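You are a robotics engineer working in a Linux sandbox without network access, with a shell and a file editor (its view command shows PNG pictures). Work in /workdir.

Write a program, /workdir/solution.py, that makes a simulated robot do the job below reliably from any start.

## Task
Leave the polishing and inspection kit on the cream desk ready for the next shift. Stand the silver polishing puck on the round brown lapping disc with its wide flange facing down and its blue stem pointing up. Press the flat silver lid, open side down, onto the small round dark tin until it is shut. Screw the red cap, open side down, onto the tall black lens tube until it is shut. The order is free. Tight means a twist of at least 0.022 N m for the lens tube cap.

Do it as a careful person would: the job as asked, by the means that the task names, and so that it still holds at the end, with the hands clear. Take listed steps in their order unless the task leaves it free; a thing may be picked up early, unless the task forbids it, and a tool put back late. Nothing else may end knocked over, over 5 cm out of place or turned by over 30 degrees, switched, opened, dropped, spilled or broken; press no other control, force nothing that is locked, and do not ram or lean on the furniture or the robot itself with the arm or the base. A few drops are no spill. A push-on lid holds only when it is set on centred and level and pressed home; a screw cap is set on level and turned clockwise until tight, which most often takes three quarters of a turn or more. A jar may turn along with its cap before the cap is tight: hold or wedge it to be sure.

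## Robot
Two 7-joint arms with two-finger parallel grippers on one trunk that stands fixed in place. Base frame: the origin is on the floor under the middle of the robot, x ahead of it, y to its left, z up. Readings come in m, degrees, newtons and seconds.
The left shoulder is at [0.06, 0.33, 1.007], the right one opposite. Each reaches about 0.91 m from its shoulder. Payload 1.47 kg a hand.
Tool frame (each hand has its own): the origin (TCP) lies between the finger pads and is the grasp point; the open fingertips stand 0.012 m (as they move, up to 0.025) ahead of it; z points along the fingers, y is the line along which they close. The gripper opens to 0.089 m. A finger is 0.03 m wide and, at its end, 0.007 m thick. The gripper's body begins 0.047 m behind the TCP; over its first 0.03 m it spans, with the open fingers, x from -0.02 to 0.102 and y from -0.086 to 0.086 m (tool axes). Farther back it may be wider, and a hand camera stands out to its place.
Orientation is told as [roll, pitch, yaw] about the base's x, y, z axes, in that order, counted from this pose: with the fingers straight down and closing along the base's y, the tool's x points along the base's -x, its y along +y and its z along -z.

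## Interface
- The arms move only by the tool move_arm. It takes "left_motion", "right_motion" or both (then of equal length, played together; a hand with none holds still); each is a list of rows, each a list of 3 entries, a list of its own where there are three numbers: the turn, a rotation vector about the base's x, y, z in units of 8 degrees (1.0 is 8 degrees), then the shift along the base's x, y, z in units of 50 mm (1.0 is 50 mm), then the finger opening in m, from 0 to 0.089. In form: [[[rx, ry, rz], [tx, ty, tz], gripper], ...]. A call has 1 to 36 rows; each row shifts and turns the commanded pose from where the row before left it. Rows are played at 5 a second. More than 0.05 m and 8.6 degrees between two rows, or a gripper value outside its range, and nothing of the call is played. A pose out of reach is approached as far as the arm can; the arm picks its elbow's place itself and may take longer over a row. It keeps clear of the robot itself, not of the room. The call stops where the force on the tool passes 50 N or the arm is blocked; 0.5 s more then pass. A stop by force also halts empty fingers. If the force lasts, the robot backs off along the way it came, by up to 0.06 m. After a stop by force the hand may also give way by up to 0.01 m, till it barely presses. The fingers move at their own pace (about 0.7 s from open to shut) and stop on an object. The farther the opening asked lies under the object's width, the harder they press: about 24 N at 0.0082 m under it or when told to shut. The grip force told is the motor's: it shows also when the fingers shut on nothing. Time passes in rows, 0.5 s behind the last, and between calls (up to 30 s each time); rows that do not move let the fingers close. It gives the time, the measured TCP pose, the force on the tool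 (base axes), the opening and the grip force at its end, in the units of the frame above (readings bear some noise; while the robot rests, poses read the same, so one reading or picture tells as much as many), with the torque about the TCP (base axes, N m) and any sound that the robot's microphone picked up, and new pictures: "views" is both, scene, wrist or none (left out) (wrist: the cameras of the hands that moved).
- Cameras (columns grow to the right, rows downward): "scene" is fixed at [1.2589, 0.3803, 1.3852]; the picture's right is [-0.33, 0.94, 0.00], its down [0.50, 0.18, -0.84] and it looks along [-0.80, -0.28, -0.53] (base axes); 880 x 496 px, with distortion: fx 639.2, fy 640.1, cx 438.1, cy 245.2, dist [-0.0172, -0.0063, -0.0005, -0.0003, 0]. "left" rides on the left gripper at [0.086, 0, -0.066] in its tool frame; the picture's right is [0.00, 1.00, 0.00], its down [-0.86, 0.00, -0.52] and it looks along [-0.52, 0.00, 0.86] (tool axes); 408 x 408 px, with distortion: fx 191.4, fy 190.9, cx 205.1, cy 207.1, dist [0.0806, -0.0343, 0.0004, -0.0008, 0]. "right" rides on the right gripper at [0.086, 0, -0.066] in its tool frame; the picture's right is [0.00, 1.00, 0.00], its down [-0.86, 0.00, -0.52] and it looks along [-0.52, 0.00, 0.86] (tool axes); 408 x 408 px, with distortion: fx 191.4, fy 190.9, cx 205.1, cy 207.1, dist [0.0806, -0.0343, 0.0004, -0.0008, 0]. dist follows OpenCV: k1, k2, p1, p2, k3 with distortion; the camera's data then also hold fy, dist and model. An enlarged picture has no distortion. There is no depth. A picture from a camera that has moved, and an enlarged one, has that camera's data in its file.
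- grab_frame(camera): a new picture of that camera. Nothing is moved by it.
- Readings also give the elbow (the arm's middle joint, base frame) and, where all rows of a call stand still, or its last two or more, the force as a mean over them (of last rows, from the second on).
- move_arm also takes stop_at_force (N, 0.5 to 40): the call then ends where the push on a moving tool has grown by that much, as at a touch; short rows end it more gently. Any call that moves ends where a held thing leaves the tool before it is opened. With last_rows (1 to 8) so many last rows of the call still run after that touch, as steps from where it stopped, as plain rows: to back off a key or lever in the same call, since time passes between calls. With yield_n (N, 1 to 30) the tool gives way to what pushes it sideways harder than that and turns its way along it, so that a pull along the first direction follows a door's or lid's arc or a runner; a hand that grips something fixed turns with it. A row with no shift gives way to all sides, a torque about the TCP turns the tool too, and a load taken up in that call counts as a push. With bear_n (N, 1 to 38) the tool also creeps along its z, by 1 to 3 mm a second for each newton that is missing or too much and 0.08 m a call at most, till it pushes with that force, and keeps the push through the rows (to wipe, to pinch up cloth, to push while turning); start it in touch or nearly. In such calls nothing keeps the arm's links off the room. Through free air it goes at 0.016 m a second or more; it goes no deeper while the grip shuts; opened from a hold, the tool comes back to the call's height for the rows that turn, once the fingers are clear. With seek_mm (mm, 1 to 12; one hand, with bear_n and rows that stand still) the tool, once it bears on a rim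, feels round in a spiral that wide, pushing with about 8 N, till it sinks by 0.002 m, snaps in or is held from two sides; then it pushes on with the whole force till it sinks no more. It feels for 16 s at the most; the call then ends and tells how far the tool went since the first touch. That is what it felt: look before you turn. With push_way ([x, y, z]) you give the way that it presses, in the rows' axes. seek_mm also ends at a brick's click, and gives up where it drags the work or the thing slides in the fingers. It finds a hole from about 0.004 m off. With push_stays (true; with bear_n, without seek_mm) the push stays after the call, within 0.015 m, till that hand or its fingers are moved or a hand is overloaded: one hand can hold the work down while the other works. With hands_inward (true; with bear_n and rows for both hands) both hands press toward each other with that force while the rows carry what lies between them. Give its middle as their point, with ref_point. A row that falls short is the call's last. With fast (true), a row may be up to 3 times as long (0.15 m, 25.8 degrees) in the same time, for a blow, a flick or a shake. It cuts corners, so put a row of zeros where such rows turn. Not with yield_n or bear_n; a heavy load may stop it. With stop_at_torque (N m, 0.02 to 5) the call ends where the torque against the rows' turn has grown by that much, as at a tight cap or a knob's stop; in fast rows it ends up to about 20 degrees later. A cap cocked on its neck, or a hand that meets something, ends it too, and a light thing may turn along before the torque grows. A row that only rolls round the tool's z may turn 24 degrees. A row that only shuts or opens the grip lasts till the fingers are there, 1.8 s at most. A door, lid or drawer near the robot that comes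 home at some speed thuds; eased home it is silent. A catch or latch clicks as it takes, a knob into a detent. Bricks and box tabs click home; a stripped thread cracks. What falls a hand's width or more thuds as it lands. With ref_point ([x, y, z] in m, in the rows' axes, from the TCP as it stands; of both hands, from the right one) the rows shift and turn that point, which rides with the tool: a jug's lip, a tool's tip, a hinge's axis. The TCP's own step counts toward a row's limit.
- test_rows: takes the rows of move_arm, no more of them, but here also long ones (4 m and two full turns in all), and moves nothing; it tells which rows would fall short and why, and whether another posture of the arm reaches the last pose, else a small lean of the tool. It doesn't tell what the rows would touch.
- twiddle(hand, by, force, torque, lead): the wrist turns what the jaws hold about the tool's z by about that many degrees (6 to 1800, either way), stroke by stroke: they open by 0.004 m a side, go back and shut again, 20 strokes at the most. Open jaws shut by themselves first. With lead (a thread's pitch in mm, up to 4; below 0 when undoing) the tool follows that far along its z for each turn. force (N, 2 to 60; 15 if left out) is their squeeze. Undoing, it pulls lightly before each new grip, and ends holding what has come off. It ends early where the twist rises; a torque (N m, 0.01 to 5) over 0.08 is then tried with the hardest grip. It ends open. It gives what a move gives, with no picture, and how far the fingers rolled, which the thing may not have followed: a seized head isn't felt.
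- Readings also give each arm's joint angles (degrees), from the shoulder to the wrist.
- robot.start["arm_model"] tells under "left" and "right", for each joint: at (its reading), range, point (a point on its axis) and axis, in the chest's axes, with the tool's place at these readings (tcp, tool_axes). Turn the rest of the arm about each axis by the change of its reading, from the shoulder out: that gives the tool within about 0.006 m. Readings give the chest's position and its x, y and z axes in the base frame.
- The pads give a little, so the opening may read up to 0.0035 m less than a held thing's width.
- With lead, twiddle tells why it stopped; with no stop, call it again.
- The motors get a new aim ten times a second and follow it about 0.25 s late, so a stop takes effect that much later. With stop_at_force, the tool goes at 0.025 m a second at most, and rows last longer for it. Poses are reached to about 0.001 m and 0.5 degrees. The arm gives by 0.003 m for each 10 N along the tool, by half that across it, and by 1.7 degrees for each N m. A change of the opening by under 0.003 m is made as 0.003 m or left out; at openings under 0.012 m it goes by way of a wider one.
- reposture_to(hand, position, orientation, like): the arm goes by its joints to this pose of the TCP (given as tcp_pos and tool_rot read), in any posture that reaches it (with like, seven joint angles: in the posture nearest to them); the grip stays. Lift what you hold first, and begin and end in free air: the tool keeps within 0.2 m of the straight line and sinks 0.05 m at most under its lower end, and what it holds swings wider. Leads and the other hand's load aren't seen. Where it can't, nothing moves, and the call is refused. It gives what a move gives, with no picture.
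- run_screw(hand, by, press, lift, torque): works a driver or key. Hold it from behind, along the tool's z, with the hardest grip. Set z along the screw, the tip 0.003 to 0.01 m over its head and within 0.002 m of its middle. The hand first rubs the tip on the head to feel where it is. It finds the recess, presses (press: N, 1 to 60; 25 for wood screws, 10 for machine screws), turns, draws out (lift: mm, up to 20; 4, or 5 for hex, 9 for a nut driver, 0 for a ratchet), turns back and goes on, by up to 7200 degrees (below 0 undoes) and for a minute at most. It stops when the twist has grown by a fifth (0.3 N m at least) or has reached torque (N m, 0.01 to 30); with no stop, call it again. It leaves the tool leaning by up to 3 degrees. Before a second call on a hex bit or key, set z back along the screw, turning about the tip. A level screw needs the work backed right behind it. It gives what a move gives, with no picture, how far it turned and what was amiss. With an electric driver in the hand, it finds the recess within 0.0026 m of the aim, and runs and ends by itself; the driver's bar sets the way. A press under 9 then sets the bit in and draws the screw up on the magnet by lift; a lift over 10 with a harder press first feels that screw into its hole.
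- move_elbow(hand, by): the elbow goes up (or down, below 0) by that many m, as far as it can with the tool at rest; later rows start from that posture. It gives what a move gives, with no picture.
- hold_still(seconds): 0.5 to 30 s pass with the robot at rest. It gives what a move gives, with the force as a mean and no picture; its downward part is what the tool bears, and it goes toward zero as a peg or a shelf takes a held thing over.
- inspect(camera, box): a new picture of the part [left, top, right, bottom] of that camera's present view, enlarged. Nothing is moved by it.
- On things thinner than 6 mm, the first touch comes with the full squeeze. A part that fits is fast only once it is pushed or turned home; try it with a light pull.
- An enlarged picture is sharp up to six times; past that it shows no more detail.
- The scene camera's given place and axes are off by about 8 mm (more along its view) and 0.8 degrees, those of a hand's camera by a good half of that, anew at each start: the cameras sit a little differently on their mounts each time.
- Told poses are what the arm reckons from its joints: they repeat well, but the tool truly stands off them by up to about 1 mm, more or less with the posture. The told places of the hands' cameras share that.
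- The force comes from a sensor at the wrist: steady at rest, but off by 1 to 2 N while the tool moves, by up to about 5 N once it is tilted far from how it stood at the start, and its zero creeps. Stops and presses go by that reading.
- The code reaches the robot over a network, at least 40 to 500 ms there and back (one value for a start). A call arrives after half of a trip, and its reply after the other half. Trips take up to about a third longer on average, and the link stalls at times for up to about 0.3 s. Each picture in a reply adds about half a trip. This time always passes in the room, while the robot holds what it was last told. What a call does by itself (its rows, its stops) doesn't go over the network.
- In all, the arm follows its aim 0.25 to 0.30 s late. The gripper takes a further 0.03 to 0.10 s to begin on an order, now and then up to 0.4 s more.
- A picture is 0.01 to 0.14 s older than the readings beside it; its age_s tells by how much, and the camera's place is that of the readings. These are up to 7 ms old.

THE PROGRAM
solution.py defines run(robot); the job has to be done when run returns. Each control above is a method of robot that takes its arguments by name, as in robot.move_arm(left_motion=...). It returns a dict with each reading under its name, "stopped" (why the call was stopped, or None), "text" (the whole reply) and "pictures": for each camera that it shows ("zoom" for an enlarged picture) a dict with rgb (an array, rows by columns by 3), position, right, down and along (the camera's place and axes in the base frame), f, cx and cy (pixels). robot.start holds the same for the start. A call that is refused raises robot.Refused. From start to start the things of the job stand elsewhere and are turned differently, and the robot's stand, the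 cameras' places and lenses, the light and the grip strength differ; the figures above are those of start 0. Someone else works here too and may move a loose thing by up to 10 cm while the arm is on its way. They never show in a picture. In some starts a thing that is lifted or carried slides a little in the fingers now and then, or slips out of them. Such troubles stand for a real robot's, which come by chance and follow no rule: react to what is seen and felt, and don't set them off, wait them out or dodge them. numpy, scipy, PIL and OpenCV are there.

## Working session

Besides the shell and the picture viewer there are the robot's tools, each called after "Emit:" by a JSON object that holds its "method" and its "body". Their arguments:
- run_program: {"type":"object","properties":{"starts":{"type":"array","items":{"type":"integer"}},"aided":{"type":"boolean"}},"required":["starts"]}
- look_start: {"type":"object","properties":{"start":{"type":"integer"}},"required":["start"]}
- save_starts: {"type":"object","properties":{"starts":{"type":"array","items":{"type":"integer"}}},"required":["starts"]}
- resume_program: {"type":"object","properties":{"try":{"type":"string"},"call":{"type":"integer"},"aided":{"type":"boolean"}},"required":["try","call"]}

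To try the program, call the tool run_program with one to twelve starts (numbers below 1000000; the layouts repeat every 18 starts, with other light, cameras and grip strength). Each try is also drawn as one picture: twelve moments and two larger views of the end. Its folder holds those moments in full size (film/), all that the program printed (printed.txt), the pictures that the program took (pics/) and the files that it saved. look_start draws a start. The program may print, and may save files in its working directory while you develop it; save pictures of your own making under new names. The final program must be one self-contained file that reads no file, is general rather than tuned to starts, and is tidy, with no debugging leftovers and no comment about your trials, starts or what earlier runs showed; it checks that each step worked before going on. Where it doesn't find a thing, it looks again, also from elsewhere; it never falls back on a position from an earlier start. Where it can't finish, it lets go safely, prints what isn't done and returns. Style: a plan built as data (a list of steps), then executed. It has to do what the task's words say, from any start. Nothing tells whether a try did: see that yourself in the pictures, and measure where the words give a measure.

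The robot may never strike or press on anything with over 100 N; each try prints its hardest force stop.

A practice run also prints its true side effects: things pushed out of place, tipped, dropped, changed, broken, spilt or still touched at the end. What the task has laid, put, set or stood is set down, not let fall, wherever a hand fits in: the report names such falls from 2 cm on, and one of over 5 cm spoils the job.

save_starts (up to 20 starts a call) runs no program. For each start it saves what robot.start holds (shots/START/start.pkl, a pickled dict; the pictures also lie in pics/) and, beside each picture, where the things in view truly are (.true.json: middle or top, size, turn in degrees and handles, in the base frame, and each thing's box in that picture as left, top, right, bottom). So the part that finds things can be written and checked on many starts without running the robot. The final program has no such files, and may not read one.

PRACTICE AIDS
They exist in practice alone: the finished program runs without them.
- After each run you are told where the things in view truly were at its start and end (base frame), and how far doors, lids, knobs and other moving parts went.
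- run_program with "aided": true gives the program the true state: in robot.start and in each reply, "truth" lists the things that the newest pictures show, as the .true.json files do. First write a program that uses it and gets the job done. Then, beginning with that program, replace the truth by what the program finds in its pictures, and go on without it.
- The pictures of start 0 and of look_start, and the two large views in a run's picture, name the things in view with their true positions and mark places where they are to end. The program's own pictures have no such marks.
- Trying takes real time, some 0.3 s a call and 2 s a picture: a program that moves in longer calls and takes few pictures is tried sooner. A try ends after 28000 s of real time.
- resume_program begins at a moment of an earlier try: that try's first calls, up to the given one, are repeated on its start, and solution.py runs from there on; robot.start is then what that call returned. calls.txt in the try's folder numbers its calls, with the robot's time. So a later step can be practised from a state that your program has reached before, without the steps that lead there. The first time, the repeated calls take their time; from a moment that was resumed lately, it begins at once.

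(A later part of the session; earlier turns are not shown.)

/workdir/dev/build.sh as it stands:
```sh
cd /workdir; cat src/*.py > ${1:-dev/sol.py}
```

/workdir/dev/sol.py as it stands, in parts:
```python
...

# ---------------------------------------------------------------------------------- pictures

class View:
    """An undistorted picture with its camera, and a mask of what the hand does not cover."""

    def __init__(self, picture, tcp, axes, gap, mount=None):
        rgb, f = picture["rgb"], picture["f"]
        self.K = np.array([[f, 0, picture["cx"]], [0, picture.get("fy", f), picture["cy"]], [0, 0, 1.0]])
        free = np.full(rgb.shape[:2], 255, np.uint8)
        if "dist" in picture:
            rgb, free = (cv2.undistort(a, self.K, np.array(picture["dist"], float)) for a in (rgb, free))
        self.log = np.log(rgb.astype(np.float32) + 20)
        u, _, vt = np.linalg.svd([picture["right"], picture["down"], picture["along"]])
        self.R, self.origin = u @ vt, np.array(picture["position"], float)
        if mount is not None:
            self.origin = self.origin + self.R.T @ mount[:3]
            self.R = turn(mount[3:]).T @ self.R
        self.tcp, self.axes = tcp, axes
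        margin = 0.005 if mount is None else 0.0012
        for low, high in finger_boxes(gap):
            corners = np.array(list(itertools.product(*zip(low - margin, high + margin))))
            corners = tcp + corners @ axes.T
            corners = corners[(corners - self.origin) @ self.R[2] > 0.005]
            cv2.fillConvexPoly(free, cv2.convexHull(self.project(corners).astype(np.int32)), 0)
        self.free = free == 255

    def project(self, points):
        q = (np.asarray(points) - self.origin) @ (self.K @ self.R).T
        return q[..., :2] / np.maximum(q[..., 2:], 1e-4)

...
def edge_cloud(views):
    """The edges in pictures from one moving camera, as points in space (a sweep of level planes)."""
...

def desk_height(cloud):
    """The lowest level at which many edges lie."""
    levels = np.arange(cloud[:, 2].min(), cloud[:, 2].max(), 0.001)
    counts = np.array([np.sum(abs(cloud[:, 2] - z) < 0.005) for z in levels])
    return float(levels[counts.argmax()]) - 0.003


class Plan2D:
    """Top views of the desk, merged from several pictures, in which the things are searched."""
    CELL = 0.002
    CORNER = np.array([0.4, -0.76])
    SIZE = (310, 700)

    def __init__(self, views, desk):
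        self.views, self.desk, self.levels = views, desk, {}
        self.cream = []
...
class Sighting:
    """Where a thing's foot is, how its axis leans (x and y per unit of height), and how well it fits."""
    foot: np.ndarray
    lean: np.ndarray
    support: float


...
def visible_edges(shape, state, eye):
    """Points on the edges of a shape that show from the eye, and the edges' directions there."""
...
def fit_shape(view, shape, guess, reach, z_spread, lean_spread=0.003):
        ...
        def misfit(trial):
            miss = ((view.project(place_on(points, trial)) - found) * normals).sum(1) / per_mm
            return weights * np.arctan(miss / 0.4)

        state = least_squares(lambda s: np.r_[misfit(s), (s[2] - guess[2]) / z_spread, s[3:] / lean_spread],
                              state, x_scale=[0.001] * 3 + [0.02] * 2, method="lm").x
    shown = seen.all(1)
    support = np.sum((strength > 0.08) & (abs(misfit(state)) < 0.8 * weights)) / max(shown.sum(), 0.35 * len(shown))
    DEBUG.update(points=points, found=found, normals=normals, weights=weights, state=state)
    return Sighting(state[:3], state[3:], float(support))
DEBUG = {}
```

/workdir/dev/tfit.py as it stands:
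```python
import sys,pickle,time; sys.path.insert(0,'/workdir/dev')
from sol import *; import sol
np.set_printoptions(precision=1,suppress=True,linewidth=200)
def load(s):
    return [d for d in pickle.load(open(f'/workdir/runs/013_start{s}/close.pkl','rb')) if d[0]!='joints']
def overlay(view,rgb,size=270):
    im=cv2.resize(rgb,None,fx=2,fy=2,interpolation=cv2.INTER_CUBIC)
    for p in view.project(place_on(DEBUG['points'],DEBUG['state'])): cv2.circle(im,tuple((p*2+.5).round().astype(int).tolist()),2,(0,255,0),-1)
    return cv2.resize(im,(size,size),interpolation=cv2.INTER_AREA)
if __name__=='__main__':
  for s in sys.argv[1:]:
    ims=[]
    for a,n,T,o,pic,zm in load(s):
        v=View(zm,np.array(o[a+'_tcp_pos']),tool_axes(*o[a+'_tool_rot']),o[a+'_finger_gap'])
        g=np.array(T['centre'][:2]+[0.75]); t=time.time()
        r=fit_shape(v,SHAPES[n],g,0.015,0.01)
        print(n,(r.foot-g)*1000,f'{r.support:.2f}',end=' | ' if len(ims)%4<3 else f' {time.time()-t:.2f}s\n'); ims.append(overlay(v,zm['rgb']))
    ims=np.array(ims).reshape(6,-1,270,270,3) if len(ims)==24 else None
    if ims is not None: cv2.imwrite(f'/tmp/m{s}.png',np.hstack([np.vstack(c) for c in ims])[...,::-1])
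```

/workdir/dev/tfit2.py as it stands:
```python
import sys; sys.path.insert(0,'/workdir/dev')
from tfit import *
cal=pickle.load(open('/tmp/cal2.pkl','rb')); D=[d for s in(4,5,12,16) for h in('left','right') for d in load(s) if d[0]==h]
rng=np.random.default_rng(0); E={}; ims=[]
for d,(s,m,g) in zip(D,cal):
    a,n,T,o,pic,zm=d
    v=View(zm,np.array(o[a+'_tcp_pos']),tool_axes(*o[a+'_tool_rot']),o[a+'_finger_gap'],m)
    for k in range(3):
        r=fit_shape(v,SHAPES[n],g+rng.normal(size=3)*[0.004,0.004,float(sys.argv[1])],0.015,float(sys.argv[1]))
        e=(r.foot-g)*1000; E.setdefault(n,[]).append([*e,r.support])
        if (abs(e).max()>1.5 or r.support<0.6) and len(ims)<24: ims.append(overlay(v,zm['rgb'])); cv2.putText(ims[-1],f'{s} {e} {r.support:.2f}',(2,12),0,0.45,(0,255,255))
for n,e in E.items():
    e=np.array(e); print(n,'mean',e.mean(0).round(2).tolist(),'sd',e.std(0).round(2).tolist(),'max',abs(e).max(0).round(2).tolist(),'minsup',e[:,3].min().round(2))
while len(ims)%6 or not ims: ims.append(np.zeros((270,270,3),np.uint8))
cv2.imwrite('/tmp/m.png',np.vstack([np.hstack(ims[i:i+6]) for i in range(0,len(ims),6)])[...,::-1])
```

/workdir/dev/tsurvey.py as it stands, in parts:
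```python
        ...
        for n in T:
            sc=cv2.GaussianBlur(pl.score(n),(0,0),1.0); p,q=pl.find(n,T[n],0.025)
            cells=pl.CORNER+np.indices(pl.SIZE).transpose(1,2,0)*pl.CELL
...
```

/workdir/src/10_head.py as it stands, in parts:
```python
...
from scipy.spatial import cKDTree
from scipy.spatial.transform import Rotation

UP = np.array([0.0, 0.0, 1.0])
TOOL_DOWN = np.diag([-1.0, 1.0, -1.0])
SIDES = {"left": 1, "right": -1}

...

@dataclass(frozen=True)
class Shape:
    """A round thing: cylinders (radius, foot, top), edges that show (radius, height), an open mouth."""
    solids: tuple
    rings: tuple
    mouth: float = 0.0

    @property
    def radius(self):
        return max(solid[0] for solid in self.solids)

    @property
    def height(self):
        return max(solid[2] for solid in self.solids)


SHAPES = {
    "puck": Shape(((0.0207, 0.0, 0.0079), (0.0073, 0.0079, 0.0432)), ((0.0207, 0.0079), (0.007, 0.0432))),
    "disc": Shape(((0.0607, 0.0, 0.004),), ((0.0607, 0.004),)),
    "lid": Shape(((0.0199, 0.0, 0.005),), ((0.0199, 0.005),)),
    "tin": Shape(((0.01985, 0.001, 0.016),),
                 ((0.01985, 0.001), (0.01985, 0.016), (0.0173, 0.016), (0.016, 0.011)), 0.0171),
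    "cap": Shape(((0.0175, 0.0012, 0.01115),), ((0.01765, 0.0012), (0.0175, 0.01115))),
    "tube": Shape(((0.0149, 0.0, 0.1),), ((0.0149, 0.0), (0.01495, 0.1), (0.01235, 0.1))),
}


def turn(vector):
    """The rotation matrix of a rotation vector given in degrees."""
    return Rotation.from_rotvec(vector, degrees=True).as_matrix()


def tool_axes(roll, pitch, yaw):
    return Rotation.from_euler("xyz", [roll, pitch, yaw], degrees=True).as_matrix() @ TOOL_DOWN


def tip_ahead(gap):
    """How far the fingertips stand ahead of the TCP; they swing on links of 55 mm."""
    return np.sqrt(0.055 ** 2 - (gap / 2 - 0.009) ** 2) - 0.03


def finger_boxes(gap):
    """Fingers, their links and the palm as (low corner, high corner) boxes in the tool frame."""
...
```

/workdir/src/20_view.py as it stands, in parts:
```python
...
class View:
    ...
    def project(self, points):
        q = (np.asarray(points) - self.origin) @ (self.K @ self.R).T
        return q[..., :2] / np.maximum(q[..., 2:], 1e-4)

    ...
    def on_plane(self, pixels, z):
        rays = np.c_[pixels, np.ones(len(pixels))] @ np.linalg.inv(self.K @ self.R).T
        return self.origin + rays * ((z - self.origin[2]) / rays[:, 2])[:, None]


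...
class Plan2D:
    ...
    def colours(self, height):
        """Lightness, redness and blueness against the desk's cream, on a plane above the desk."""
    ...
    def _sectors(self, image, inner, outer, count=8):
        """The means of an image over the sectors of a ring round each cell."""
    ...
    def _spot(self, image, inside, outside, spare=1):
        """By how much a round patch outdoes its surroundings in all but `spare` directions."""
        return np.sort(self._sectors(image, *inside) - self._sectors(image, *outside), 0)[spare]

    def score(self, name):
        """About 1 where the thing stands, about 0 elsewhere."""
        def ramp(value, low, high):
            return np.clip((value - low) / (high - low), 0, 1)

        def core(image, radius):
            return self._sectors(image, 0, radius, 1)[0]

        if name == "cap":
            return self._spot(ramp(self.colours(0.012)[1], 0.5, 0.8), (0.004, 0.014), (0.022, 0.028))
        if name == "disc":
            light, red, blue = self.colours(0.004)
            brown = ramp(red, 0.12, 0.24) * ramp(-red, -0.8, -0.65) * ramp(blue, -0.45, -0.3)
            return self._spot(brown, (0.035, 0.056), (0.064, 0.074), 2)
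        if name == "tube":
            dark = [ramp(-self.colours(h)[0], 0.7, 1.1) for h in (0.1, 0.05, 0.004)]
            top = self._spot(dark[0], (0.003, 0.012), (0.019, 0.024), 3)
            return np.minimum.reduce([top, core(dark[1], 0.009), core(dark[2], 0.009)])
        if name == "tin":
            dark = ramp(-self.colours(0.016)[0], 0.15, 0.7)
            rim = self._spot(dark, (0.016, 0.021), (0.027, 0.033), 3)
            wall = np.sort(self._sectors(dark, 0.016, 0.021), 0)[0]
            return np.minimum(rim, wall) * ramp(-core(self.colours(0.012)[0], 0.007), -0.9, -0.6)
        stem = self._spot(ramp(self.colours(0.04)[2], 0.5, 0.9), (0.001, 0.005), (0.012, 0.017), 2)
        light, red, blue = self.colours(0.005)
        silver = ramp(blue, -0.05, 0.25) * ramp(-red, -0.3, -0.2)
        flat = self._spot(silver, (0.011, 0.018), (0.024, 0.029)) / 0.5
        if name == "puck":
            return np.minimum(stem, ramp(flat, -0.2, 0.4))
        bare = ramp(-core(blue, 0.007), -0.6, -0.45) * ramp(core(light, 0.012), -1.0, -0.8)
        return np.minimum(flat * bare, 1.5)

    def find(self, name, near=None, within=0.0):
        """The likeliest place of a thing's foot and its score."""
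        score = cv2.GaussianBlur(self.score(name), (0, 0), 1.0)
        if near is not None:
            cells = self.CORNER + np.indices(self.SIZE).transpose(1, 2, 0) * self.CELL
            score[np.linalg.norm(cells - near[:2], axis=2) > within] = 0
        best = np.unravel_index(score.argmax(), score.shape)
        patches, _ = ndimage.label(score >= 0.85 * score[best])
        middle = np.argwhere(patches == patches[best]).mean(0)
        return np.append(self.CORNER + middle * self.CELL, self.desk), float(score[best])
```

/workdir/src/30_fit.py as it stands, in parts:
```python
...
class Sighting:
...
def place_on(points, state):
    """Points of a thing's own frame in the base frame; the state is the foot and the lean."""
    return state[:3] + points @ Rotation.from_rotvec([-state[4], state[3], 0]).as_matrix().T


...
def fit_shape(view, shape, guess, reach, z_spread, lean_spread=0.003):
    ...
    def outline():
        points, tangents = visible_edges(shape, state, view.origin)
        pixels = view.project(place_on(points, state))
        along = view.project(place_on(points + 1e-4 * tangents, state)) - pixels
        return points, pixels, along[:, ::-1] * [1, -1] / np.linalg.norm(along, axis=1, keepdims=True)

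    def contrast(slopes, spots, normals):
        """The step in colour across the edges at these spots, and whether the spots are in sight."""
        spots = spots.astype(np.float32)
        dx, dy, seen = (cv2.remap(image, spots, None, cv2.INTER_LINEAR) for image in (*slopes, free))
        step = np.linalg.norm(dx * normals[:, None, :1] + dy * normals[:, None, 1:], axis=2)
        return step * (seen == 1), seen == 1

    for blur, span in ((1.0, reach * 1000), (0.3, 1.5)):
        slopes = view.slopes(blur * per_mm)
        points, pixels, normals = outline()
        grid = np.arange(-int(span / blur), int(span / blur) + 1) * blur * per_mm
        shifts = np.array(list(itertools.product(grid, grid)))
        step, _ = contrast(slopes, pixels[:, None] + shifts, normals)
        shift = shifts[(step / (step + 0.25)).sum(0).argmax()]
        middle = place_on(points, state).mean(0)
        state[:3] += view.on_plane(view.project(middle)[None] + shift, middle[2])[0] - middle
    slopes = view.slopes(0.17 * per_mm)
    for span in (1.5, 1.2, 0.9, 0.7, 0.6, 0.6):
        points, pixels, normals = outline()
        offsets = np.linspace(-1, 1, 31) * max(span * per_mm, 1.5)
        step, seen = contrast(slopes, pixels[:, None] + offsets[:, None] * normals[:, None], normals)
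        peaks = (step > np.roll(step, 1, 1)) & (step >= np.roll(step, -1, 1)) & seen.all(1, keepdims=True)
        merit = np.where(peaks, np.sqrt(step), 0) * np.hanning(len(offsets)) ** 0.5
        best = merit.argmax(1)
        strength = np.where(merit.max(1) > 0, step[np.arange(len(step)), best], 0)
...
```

View /tmp/m.png

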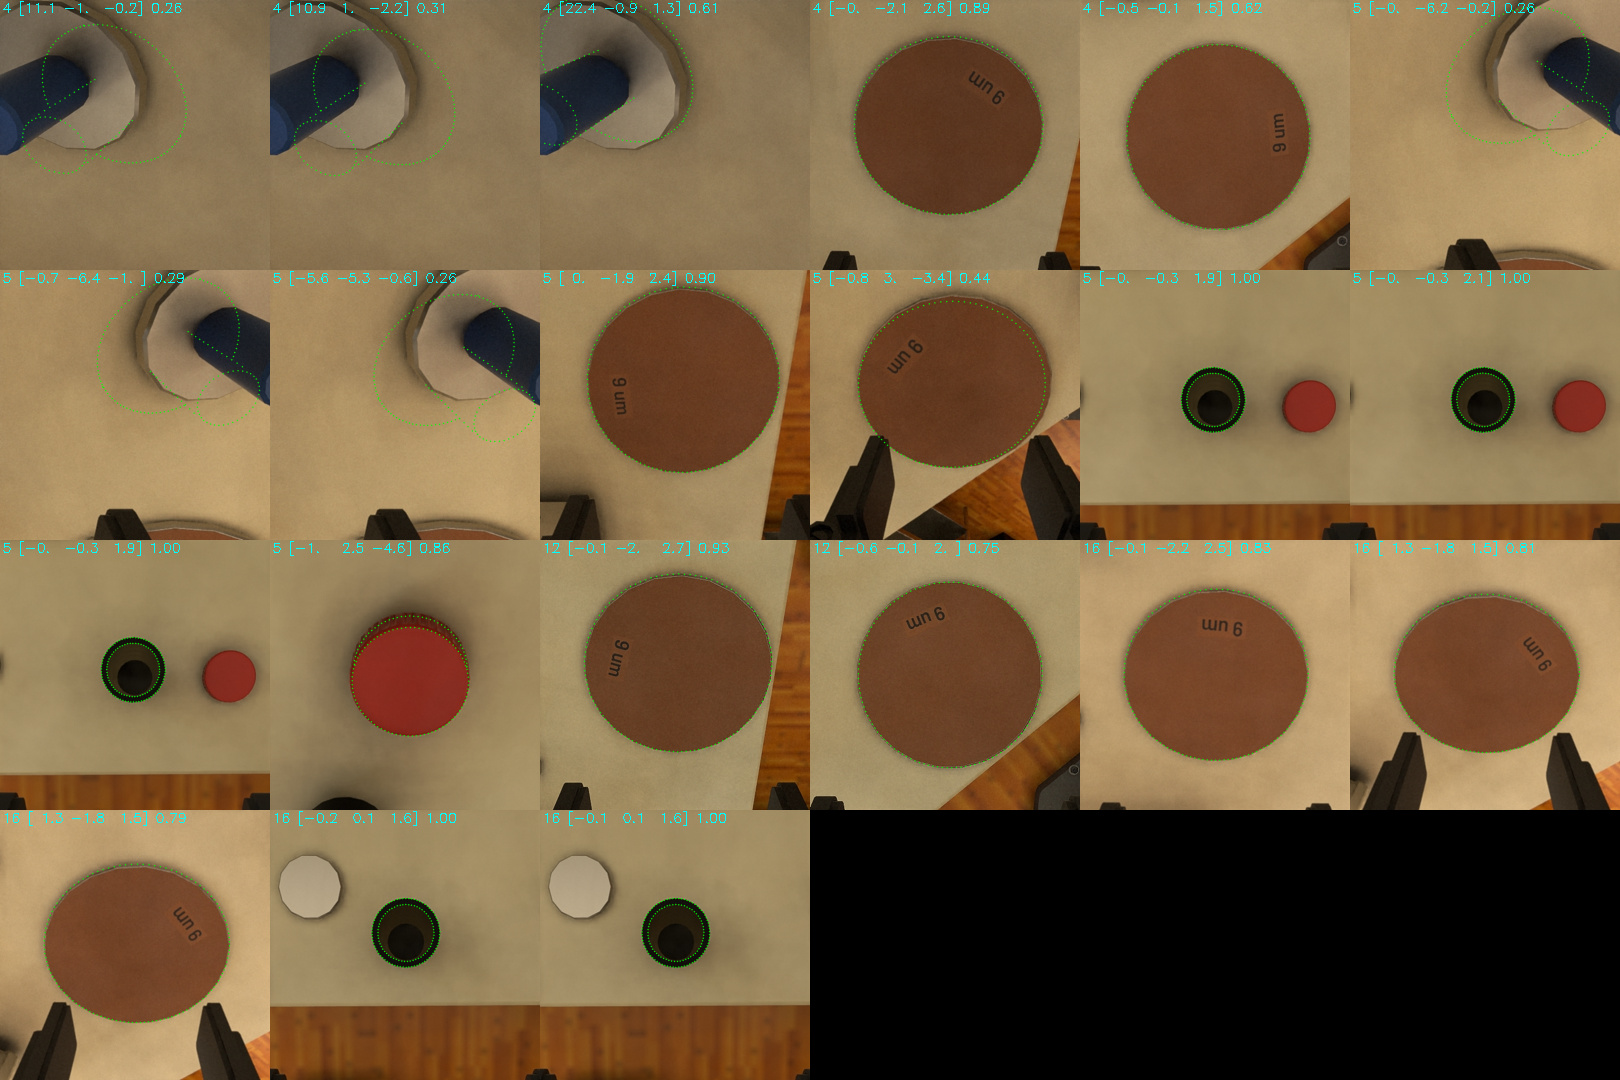

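```bash
cd /workdir; python - <<'E'
p='/workdir/src/30_fit.py'; s=open(p).read()
a=s.index('    for blur, span in ((1.0'); b=s.index('    slopes = view.slopes(0.17')
s=s[:a]+'''    for blur, span, deep in ((1.0, reach * 1000, 2 * z_spread), (0.3, 1.5, min(z_spread, 0.004))):
        slopes = view.slopes(blur * per_mm)
        points, _, normals = outline()
        grid = np.arange(-int(span / blur), int(span / blur) + 1) * blur * per_mm
        shifts = np.array(list(itertools.product(grid, grid)))
        spots = place_on(points, state)
        middle, trials = spots.mean(0), []
        for z in middle[2] + np.linspace(-deep, deep, 7):
            moved = view.on_plane(view.project(middle)[None], z)[0] - middle
            step, _ = contrast(slopes, view.project(spots + moved)[:, None] + shifts, normals)
            merit = (step / (step + 0.25)).sum(0)
            trials.append((merit.max(), z, merit.argmax()))
        _, z, best = max(trials)
        state[:3] += view.on_plane(view.project(middle)[None] + shifts[best], z)[0] - middle
'''+s[b:]
open(p,'w').write(s)
p='/workdir/src/10_head.py'; s=open(p).read()
s=s.replace('((0.0607, 0.004),)),','((0.0607, 0.0), (0.0605, 0.004))),').replace('(0.016, 0.011)), 0.0171)','(0.0162, 0.0104)), 0.0171)').replace('((0.0607, 0.0, 0.004),)','((0.0605, 0.0, 0.004),)')
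open(p,'w').write(s)
p='/workdir/src/20_view.py'; s=open(p).read()
a=s.index('    def score(self'); b=s.index('    def find(self')
s=s[:a]+'''    def score(self, name):
        """About 1 where the thing stands, about 0 elsewhere."""
        def core(image, radius):
            return self._sectors(image, 0, radius, 1)[0]

        light, red, blue = self.colours(0.005)
        stem = self._spot(ramp(self.colours(0.038)[2], 0.2, 0.55), (0.001, 0.005), (0.013, 0.019), 2)
        if name == "cap":
            score = self._spot(ramp(self.colours(0.012)[1], 0.45, 0.75), (0.004, 0.014), (0.022, 0.028))
        elif name == "disc":
            brown = ramp(red, 0.12, 0.24) * ramp(-red, -0.8, -0.65) * ramp(blue, -0.5, -0.35)
            score = self._spot(brown, (0.035, 0.056), (0.064, 0.074), 2)
        elif name == "tube":
            dark = [ramp(-self.colours(height)[0], 0.7, 1.1) for height in (0.1, 0.05, 0.005)]
            top = self._spot(dark[0], (0.003, 0.012), (0.019, 0.024), 3)
            score = np.minimum.reduce([top, core(dark[1], 0.009), core(dark[2], 0.009)])
        elif name == "tin":
            light = self.colours(0.012)[0]
            outer = self._spot(light, (0.026, 0.031), (0.016, 0.021), 2)
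            inner = self._spot(light, (0.002, 0.009), (0.016, 0.021), 1)
            wall = self._sectors(light, 0.016, 0.021, 1)[0]
            score = ramp(np.minimum(outer, inner), 0, 0.3) * ramp(wall, -1.3, -1.0)
        elif name == "puck":
            score = ramp(stem, 0, 0.7) * ramp(self._spot(blue, (0.01, 0.018), (0.025, 0.031), 2), -0.03, 0.08)
        else:
            score = ramp(self._spot(np.minimum(blue, 0.12), (0.006, 0.016), (0.024, 0.03), 1), 0, 0.1)
            score *= ramp(core(light, 0.016), -1.1, -0.8) * ramp(-ndimage.maximum_filter(stem, 15), -0.4, -0.2)
        light, red, blue = self.colours(0.005)
        cream = ramp(light, -0.7, -0.4) * ramp(-abs(red), -0.2, -0.1) * ramp(-abs(blue), -0.3, -0.15)
        around = self._sectors(cream, SHAPES[name].radius + 0.006, SHAPES[name].radius + 0.02, 1)[0]
        return cv2.GaussianBlur(score * ramp(around, 0.3, 0.7), (0, 0), 1.0)

'''+s[b:]
s=s.replace("score = cv2.GaussianBlur(self.score(name), (0, 0), 1.0)","score = self.score(name)")
open(p,'w').write(s)
p='/workdir/src/10_head.py'; s=open(p).read()
s=s.replace('''def turn(''','''def ramp(value, low, high):
    return np.clip((value - low) / (high - low), 0, 1)


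def turn(''',1)
open(p,'w').write(s)
E
sed -i 's/cv2.GaussianBlur(pl.score(n),(0,0),1.0)/pl.score(n)/' dev/tsurvey.py; sh dev/build.sh; python dev/tfit2.py 0.005;  python dev/tsurvey.py n runs/012_*/survey.pkl
```

```text
puck mean [0.68, -0.29, -1.11, 0.87] sd [4.21, 1.87, 3.51, 0.22] max [23.45, 6.93, 14.62, 1.0] minsup 0.25
disc mean [-0.01, -0.2, 1.07, 0.85] sd [0.43, 0.32, 0.67, 0.07] max [1.3, 1.15, 2.86, 0.96] minsup 0.66
tin mean [-0.05, 0.01, -1.12, 0.91] sd [0.24, 0.11, 3.56, 0.11] max [1.02, 0.44, 11.85, 0.99] minsup 0.57
lid mean [-0.01, 0.01, 0.25, 1.0] sd [0.11, 0.11, 0.21, 0.0] max [0.26, 0.3, 0.82, 1.0] minsup 1.0
tube mean [-0.0, -0.01, 0.69, 0.99] sd [0.14, 0.23, 0.51, 0.01] max [0.34, 0.56, 2.18, 1.0] minsup 0.97
cap mean [0.01, 0.03, 0.17, 1.0] sd [0.09, 0.14, 0.25, 0.0] max [0.23, 0.31, 0.51, 1.0] minsup 0.99
10 l desk 0.750 | puck 0.98 e14 2nd 0.14 | disc 0.99 e11 2nd 0.16 | tin 0.95 e11 2nd 0.06 | lid 0.69 e12 2nd 0.57@0.98,-0.26 | tube 0.97 e10 2nd 0.24@0.56,-0.37 | cap 0.96 e15 2nd 0.21@0.82,-0.59 0s 4s
10 r desk 0.750 | puck 0.85 e12 2nd 0.11 | disc 0.99 e10 2nd 0.17 | tin 0.82 e12 2nd 0.04 | lid 0.86 e11 2nd 0.52@0.89,-0.42 | tube 0.91 e7 2nd 0.12 | cap 0.85 e9 2nd 0.10 0s 3s
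14 l desk 0.750 | puck 0.94 e4 2nd 0.21@0.86,-0.33 | disc 0.99 e5 2nd 0.11 | tin 0.88 e6 2nd 0.08 | lid 0.94 e7 2nd 0.46@0.92,-0.17 | tube 0.95 e7 2nd 0.13 | cap 0.94 e5 2nd 0.24@0.74,-0.56 0s 4s
14 r desk 0.750 | puck 0.87 e13 2nd 0.21@0.85,-0.35 | disc 0.99 e13 2nd 0.38@0.67,-0.45 | tin 0.84 e13 2nd 0.07 | lid 0.99 e13 2nd 0.49@0.97,0.57 | tube 0.94 e10 2nd 0.05 | cap 0.80 e10 2nd 0.23@0.74,-0.49 0s 4s
 3 l desk 0.750 | puck 0.94 e4 2nd 0.23@0.81,-0.29 | disc 0.99 e3 2nd 0.01 | tin 0.93 e3 2nd 0.04 | lid 0.84 e2 2nd 0.59@0.88,-0.48 | tube 0.00 e21 2nd 0.14 | cap 0.89 e1 2nd 0.00 0s 4s
 3 r desk 0.750 | puck 0.90 e15 2nd 0.14 | disc 0.99 e11 2nd 0.11 | tin 0.70 e11 2nd 0.15 | lid 1.00 e5 2nd 0.51@0.87,-0.47 | tube 0.95 e7 2nd 0.08 | cap 0.85 e2 2nd 0.28@0.68,-0.68 0s 3s
 6 l desk 0.750 | puck 0.96 e2 2nd 0.23@0.81,-0.24 | disc 0.99 e2 2nd 0.01 | tin 0.89 e3 2nd 0.03 | lid 0.98 e4 2nd 0.51@0.86,-0.28 | tube 0.95 e3 2nd 0.10 | cap 0.80 e3 2nd 0.48@0.65,-0.54 0s 4s
 6 r desk 0.750 | puck 0.87 e10 2nd 0.14 | disc 0.99 e7 2nd 0.26@0.64,-0.56 | tin 0.83 e5 2nd 0.04 | lid 1.00 e6 2nd 0.51@0.99,0.57 | tube 0.97 e4 2nd 0.07 | cap 0.83 e3 2nd 0.21@0.68,-0.63 0s 4s
 7 l desk 0.750 | puck 0.92 e6 2nd 0.18 | disc 0.99 e5 2nd 0.10 | tin 0.87 e4 2nd 0.03 | lid 0.72 e4 2nd 0.57@0.88,-0.42 | tube 0.94 e6 2nd 0.11 | cap 0.95 e6 2nd 0.26@0.74,-0.57 0s 4s
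 7 r desk 0.750 | puck 0.88 e7 2nd 0.17 | disc 0.99 e8 2nd 0.36@0.68,-0.48 | tin 0.83 e7 2nd 0.08 | lid 0.99 e8 2nd 0.52@0.88,-0.42 | tube 0.95 e6 2nd 0.06 | cap 0.88 e3 2nd 0.25@0.75,-0.52 0s 4s
 9 l desk 0.750 | puck 0.97 e1 2nd 0.22@0.86,-0.33 | disc 0.97 e1 2nd 0.21@0.68,-0.52 | tin 0.88 e2 2nd 0.04 | lid 0.97 e3 2nd 0.54@0.92,-0.24 | tube 0.96 e3 2nd 0.09 | cap 0.95 e2 2nd 0.25@0.74,-0.57 0s 4s
 9 r desk 0.750 | puck 0.90 e3 2nd 0.13 | disc 0.93 e3 2nd 0.30@0.68,-0.53 | tin 0.89 e3 2nd 0.07 | lid 0.99 e5 2nd 0.62@0.98,0.57 | tube 0.96 e4 2nd 0.06 | cap 0.82 e5 2nd 0.23@0.75,-0.57 0s 4s
```

```bash
cd /workdir; python - <<'E'
p='/workdir/src/30_fit.py'; s=open(p).read()
s=s.replace("for blur, span, deep in ((1.0, reach * 1000, 2 * z_spread), (0.3, 1.5, min(z_spread, 0.004))):","for blur, span, depths in ((1.0, reach * 1000, 5), (0.3, 2.0, 17)):")
s=s.replace("for z in middle[2] + np.linspace(-deep, deep, 7):","for z in middle[2] - state[2] + guess[2] + np.linspace(-2.5, 2.5, depths) * z_spread:")
open(p,'w').write(s)
p='/workdir/src/20_view.py'; s=open(p).read()
s=s.replace('''ramp(-ndimage.maximum_filter(stem, 15), -0.4, -0.2)
''','''ramp(-ndimage.maximum_filter(stem, 15), -0.4, -0.2)
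            score *= ramp(-self._sectors(blue, 0.0, 0.03, 1)[0], -0.25, -0.15)
            score *= ramp(-self._sectors(blue, 0.004, 0.019).max(0), -0.6, -0.45)
''')
open(p,'w').write(s)
E
sh dev/build.sh; python dev/tfit2.py 0.005;  python dev/tsurvey.py n runs/012_*/survey.pkl | cut -d'|' -f5
```

```text
puck mean [0.7, -0.31, -0.94, 0.87] sd [4.19, 1.72, 2.98, 0.22] max [23.35, 6.62, 10.85, 1.0] minsup 0.24
disc mean [-0.08, -0.14, 0.98, 0.86] sd [0.3, 0.21, 0.67, 0.07] max [0.67, 0.51, 2.92, 0.96] minsup 0.67
tin mean [-0.0, 0.0, 0.17, 0.95] sd [0.1, 0.11, 0.24, 0.02] max [0.22, 0.28, 0.64, 0.99] minsup 0.91
lid mean [-0.01, 0.01, 0.26, 1.0] sd [0.11, 0.11, 0.21, 0.0] max [0.26, 0.3, 0.81, 1.0] minsup 1.0
tube mean [-0.0, -0.0, 0.7, 0.99] sd [0.14, 0.23, 0.51, 0.01] max [0.34, 0.55, 2.18, 1.0] minsup 0.97
cap mean [0.01, 0.03, 0.17, 1.0] sd [0.09, 0.14, 0.25, 0.0] max [0.23, 0.31, 0.51, 1.0] minsup 0.99
 lid 0.69 e12 2nd 0.57@0.98,-0.26 
 lid 0.86 e11 2nd 0.47@1.01,0.58 
 lid 0.94 e7 2nd 0.46@0.92,-0.17 
 lid 0.99 e13 2nd 0.39@0.97,0.57 
 lid 0.84 e2 2nd 0.51@0.88,-0.21 
 lid 1.00 e5 2nd 0.42@0.98,0.50 
 lid 0.98 e4 2nd 0.51@0.86,-0.28 
 lid 1.00 e6 2nd 0.50@0.99,0.57 
 lid 0.72 e4 2nd 0.56@0.91,-0.19 
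 lid 0.99 e8 2nd 0.40@0.97,-0.17 
 lid 0.97 e3 2nd 0.54@0.92,-0.24 
 lid 0.99 e5 2nd 0.62@0.98,0.57 
```

```bash
cd /workdir; python dev/tfit2.py 0.005 >/dev/null; python - <<'E'
import cv2
im=cv2.imread('/tmp/m.png'); cv2.imwrite('/tmp/m.png',im[:810])
E
```

```text
(no output)
```

View /tmp/m.png

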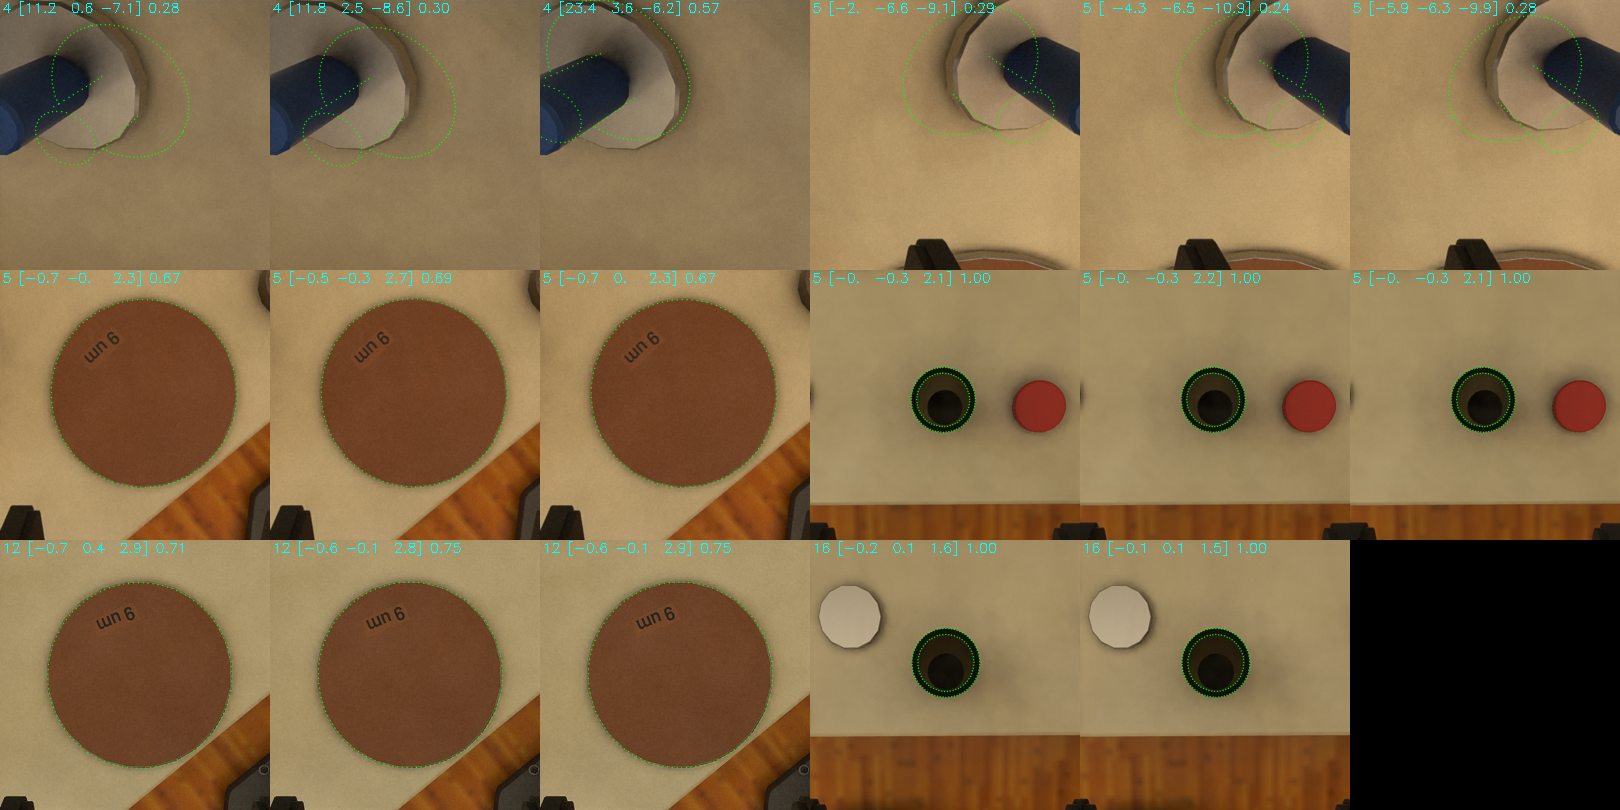

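```bash
cd /workdir; cat > src/40_hand.py <<'E'


# ------------------------------------------------------------------------------------- a hand

@dataclass
class Load:
    """What a hand holds: its name, its foot in the tool frame, and the pose it was taken at."""
    name: str
    offset: np.ndarray
    origin: np.ndarray


class Hand:
    """One arm with its readings, its motions and its camera."""

    def __init__(self, robot, name):
        self.robot, self.name, self.side = robot, name, SIDES[name]
        self.shoulder = np.array([0.06, 0.33 * self.side, 1.007])
        self.mount = self.load = None
        self._read(robot.start)
        self.opening = min(self.gap, 0.089)
        self.lens = View(robot.start["pictures"][name], self)
        self.lens.origin, self.lens.R = (self.lens.origin - self.tcp) @ self.axes, self.lens.R @ self.axes

    def _read(self, reply):
        roll, pitch, yaw = reply[f"{self.name}_tool_rot"]
        self.tcp, self.axes = np.array(reply[f"{self.name}_tcp_pos"]), tool_axes(roll, pitch, yaw)
        bearing = self.bearing(self.tcp)
        self.pose = np.r_[self.tcp, bearing + (yaw - bearing) % 360 - 180, pitch]
        self.gap = reply[f"{self.name}_finger_gap"]
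        self.force = np.array(reply[f"{self.name}_ft_force"])
        self.torque = np.array(reply[f"{self.name}_wrist_torque"])
        return reply

    def bearing(self, point):
        return np.degrees(np.arctan2(point[1] - self.shoulder[1], point[0] - self.shoulder[0]))

    def reaches(self, pose):
        """Whether the wrist is near enough to the shoulder and its last joint is within range."""
        x, y, z = (pose[:3] - self.shoulder) @ axes_of(pose)
        return np.hypot(np.hypot(x, y) - 0.076, z - 0.247) < 0.64 and abs(np.arctan2(y, x)) < 2.75

    def drawn_in(self, pose):
        """The pose, moved toward the shoulder by as much as it takes to reach it."""
        inward = -heading_way(self.bearing(pose))
        options = [shifted(pose, back * inward) for back in np.arange(0, 0.1, 0.005)]
        return next(filter(self.reaches, options), pose)

    def ready_pose(self, bearing):
        return np.r_[self.shoulder + 0.38 * heading_way(bearing) + 0.07 * UP, bearing, 0]

    def repose(self, pose):
        """Goes to a pose near the trunk by the joints, which also puts the elbow back on top."""
        like = [-self.side * self.bearing(pose), -20, 0, 115, 0, 85, 0]
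        self._read(self.robot.reposture_to(hand=self.name, position=pose[:3].tolist(),
                                           orientation=[0, pose[4], pose[3] % 360 - 180], like=like))

    def play(self, poses, **options):
        """Moves through these poses, one a row. Returns the reply of the last call."""
        places = [self.tcp] + [pose[:3] for pose in poses]
        frames = [self.axes] + [axes_of(pose) for pose in poses]
        rows = [[(Rotation.from_matrix(b @ a.T).as_rotvec(degrees=True) / 8).tolist(),
                 ((q - p) / 0.05).tolist(), self.opening]
                for p, q, a, b in zip(places, places[1:], frames, frames[1:])]
        for first in range(0, len(rows), 36):
            reply = self._read(self.robot.move_arm(**{f"{self.name}_motion": rows[first:first + 36]}, **options))
            if reply["stopped"]:
                break
        if self.load and self.gap < GRIPS[self.load.name].width - 0.006:
            name, self.load = self.load.name, None
            raise Trouble(f"the {name} slipped out of the fingers")
        return reply

    def move(self, *goals, guarded=False):
        """Moves in straight lines through free air; guarded, it goes slowly and stops at a touch."""
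        pace = 0.005 if guarded else 0.02 if self.load else 0.035
        legs = itertools.pairwise([self.pose, *goals])
        reply = self.play([pose for start, goal in legs for pose in between(start, goal, pace)],
                          **({"stop_at_force": 5} if guarded else {}))
        if reply["stopped"]:
            raise Trouble(f"the {self.name} arm was stopped: {reply['stopped']}")

    def settle(self, goal):
        """Takes out what is left of an error after a move or a push."""
        for _ in range(4):
            if np.linalg.norm(goal[:3] - self.tcp) < 0.00025 and abs(goal - self.pose)[3:].max() < 0.3:
                break
            self.move(goal)

    def touch_down(self, early, late):
        """Sinks onto something that is expected between these two heights of the TCP."""
        if self.tcp[2] > early + 0.001:
            self.move(at_height(self.pose, early), guarded=True)
        reply = self.play(between(self.pose, at_height(self.pose, late), 0.0007), stop_at_force=3)
        if not reply["stopped"]:
            raise Trouble("nothing was felt where a touch was due")

    def grip(self, opening):
        self.opening = opening
        still = [[[0, 0, 0], [0, 0, 0], opening]] * 2
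        self._read(self.robot.move_arm(**{f"{self.name}_motion": still}))

    def picture(self):
        return self.robot.grab_frame(camera=self.name)["pictures"][self.name]

    def close_up(self, name, foot, reach):
        """An enlarged view of the place where a thing is expected."""
        hull = foot + surface_points(SHAPES[name], reach)
        pixels = self.lens.project((hull - self.tcp) @ self.axes)
        size = len(self.lens.free)
        half = int(np.clip(np.ptp(pixels, axis=0).max() / 2 + 5, 34, size / 2))
        left, top = np.clip((pixels.min(0) + pixels.max(0)) / 2 - half, 0, size - 2 * half).astype(int).tolist()
        reply = self.robot.inspect(camera=self.name, box=[left, top, left + 2 * half, top + 2 * half])
        view = View(reply["pictures"]["zoom"], self)
        if self.load and self.load.name != name:
            view.cover(self.tcp + self.axes @ self.load.offset + surface_points(SHAPES[self.load.name], 0.003))
        return view

    def measure(self, name, foot, reach=0.012, z_spread=0.002, lean_spread=0.001):
        """Measures a thing from where the hand is; it must be within `reach` of this foot."""
        for _ in range(2):
            sighting = fit_shape(self.close_up(name, foot, reach), SHAPES[name], foot, reach, z_spread, lean_spread)
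            if sighting.support > SHAPES[name].support:
                return sighting
        raise Missing(name)

    def calibrate(self, name, sightings):
        """Finds how the camera sits on the hand from sightings of one thing out of several poses."""
        def misfit(unknown):
            shift, twist, top = unknown[:3], unknown[3:6], unknown[6:]
            misses = [shift / 0.005, twist / 0.6]
            for sighting in sightings:
                view = sighting.view
                seen = view.R @ (sighting.top - view.origin)
                miss = turn(twist).T @ (view.R @ (top - view.origin) - shift) - seen
                misses.append((miss - 0.7 * seen * (miss @ seen) / (seen @ seen)) / 0.0002)
            return np.concatenate(misses)

        first = np.r_[np.zeros(6), np.mean([sighting.top for sighting in sightings], 0)]
        result = least_squares(misfit, first, loss="soft_l1", x_scale="jac")
        if np.percentile(abs(result.fun[6:]), 85) > 3:
            raise Trouble(f"the views of the {name} do not agree")
        self.mount = result.x[:6]
        return result.x[6:] - SHAPES[name].height * UP
E
cat > src/50_room.py <<'E'


# ------------------------------------------------------------------ the desk and what is on it

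class Desk:
    """The height of the desk, the places of the job's things, and all else that is in the way."""

    def __init__(self):
        self.height = None
        self.places, self.doubts = {}, []
        self.clutter = np.empty((0, 3))

    def digest(self, sweeps, wanted):
        """Reads the places of the wanted things and the clutter from each hand's survey views."""
        cloud = np.vstack([edge_cloud(views) for views in sweeps])
        self.height = self.height or commonest_level(cloud)
        tops = [TopView(views, self.height) for views in sweeps]
        self.places = {}
        for name in wanted:
            doubts = [place for doubted, place in self.doubts if doubted == name]
            score, place = max((top.find(name, doubts) for top in tops), key=lambda found: found[0])
            if score > 0.25:
                self.places[name] = place
                beside = np.linalg.norm((cloud - place)[:, :2], axis=1) - SHAPES[name].radius
                cloud = cloud[(beside > 0.012) | (cloud[:, 2] > place[2] + SHAPES[name].height + 0.03)]
        cloud = cloud[cloud[:, 2] > self.height + 0.012]
        cloud = cloud[cKDTree(cloud).query(cloud, k=6)[0][:, -1] < 0.01]
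        cloud = cloud[np.argsort(-cloud[:, 2])]
        peaks = cloud[np.unique((cloud[:, :2] / 0.005).round(), axis=0, return_index=True)[1]]
        columns = (peaks - np.arange(0, 0.5, 0.012)[:, None, None] * UP).reshape(-1, 3)
        self.clutter = columns[columns[:, 2] > self.height]

    def obstacles(self, *without):
        things = [foot + surface_points(SHAPES[name]) for name, foot in self.places.items() if name not in without]
        return np.vstack([self.clutter, *things])


def clearance(obstacles, hand, pose, gap, load=None):
    """The least distance, up to 0.04, between the obstacles and a hand with its forearm and load."""
    axes = axes_of(pose)
    local = (obstacles - pose[:3]) @ axes
    boxes = np.concatenate([finger_boxes(gap), HAND_BOXES])
    near = local[np.all((local > boxes.min((0, 1)) - 0.04) & (local < boxes.max((0, 1)) + 0.04), axis=1)]
    outside = np.maximum(np.maximum(boxes[:, None, 0] - near, near - boxes[:, None, 1]), 0)
    distances = [np.sqrt((outside ** 2).sum(2).min(initial=1))]
    wrist = pose[:3] - 0.247 * axes[:, 2]
    high = obstacles[obstacles[:, 2] > wrist[2] - 0.1]
    distances.append(line_distance(high, wrist, wrist - 0.25 * heading_way(hand.bearing(wrist))) - 0.055)
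    if load:
        shape, around = SHAPES[load.name], obstacles - pose[:3] - axes @ load.offset
        beside, below = np.hypot(around[:, 0], around[:, 1]) - shape.radius, -around[:, 2]
        distances.append(np.hypot(np.maximum(beside, 0), np.maximum(below, 0)).min(initial=1))
    return min(0.04, *distances)


def line_distance(points, start, end):
    way = end - start
    shares = np.clip((points - start) @ way / (way @ way), 0, 1)
    return np.linalg.norm(points - start - shares[:, None] * way, axis=1).min(initial=1)


def best_stance(obstacles, hand, foot, offset, tilt, gap):
    """The roomiest pose with this tilt that brings the tool's point `offset` to `foot`, and its merit."""
    best = (-np.inf, None)
    for swing in np.arange(-150, 151, 10):
        pose = pose_for(foot, offset, hand.bearing(foot) + swing, tilt)
        if hand.reaches(pose) and hand.reaches(shifted(pose, 0.03 * UP)):
            eye = pose[:3] + axes_of(pose) @ hand.lens.origin + HOVER * UP
            room = clearance(obstacles, hand, pose, gap)
            sight = min(line_distance(obstacles, foot, eye), 0.02)
            merit = np.log(min(room, 0.025) + 0.001) + 25 * sight - abs(swing) / 500 - abs(tilt) / 25
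            if room > 0.002 and merit > best[0]:
                best = (merit, pose)
    return best


def route(obstacles, hand, goal, lowest):
    """Waypoints to the goal: up or down, across at the lowest clear height, and down."""
    def room(start, end):
        if np.allclose(start[[0, 1, 3, 4]], end[[0, 1, 3, 4]]):
            return 0.04
        poses = np.array([start, *between(start, end, 0.012)])
        near = obstacles[np.all((obstacles > poses[:, :3].min(0) - 0.35) & (obstacles < poses[:, :3].max(0) + 0.35), 1)]
        return min(clearance(near, hand, pose, max(hand.gap, hand.opening), hand.load) for pose in poses)

    best = (0.004, None)
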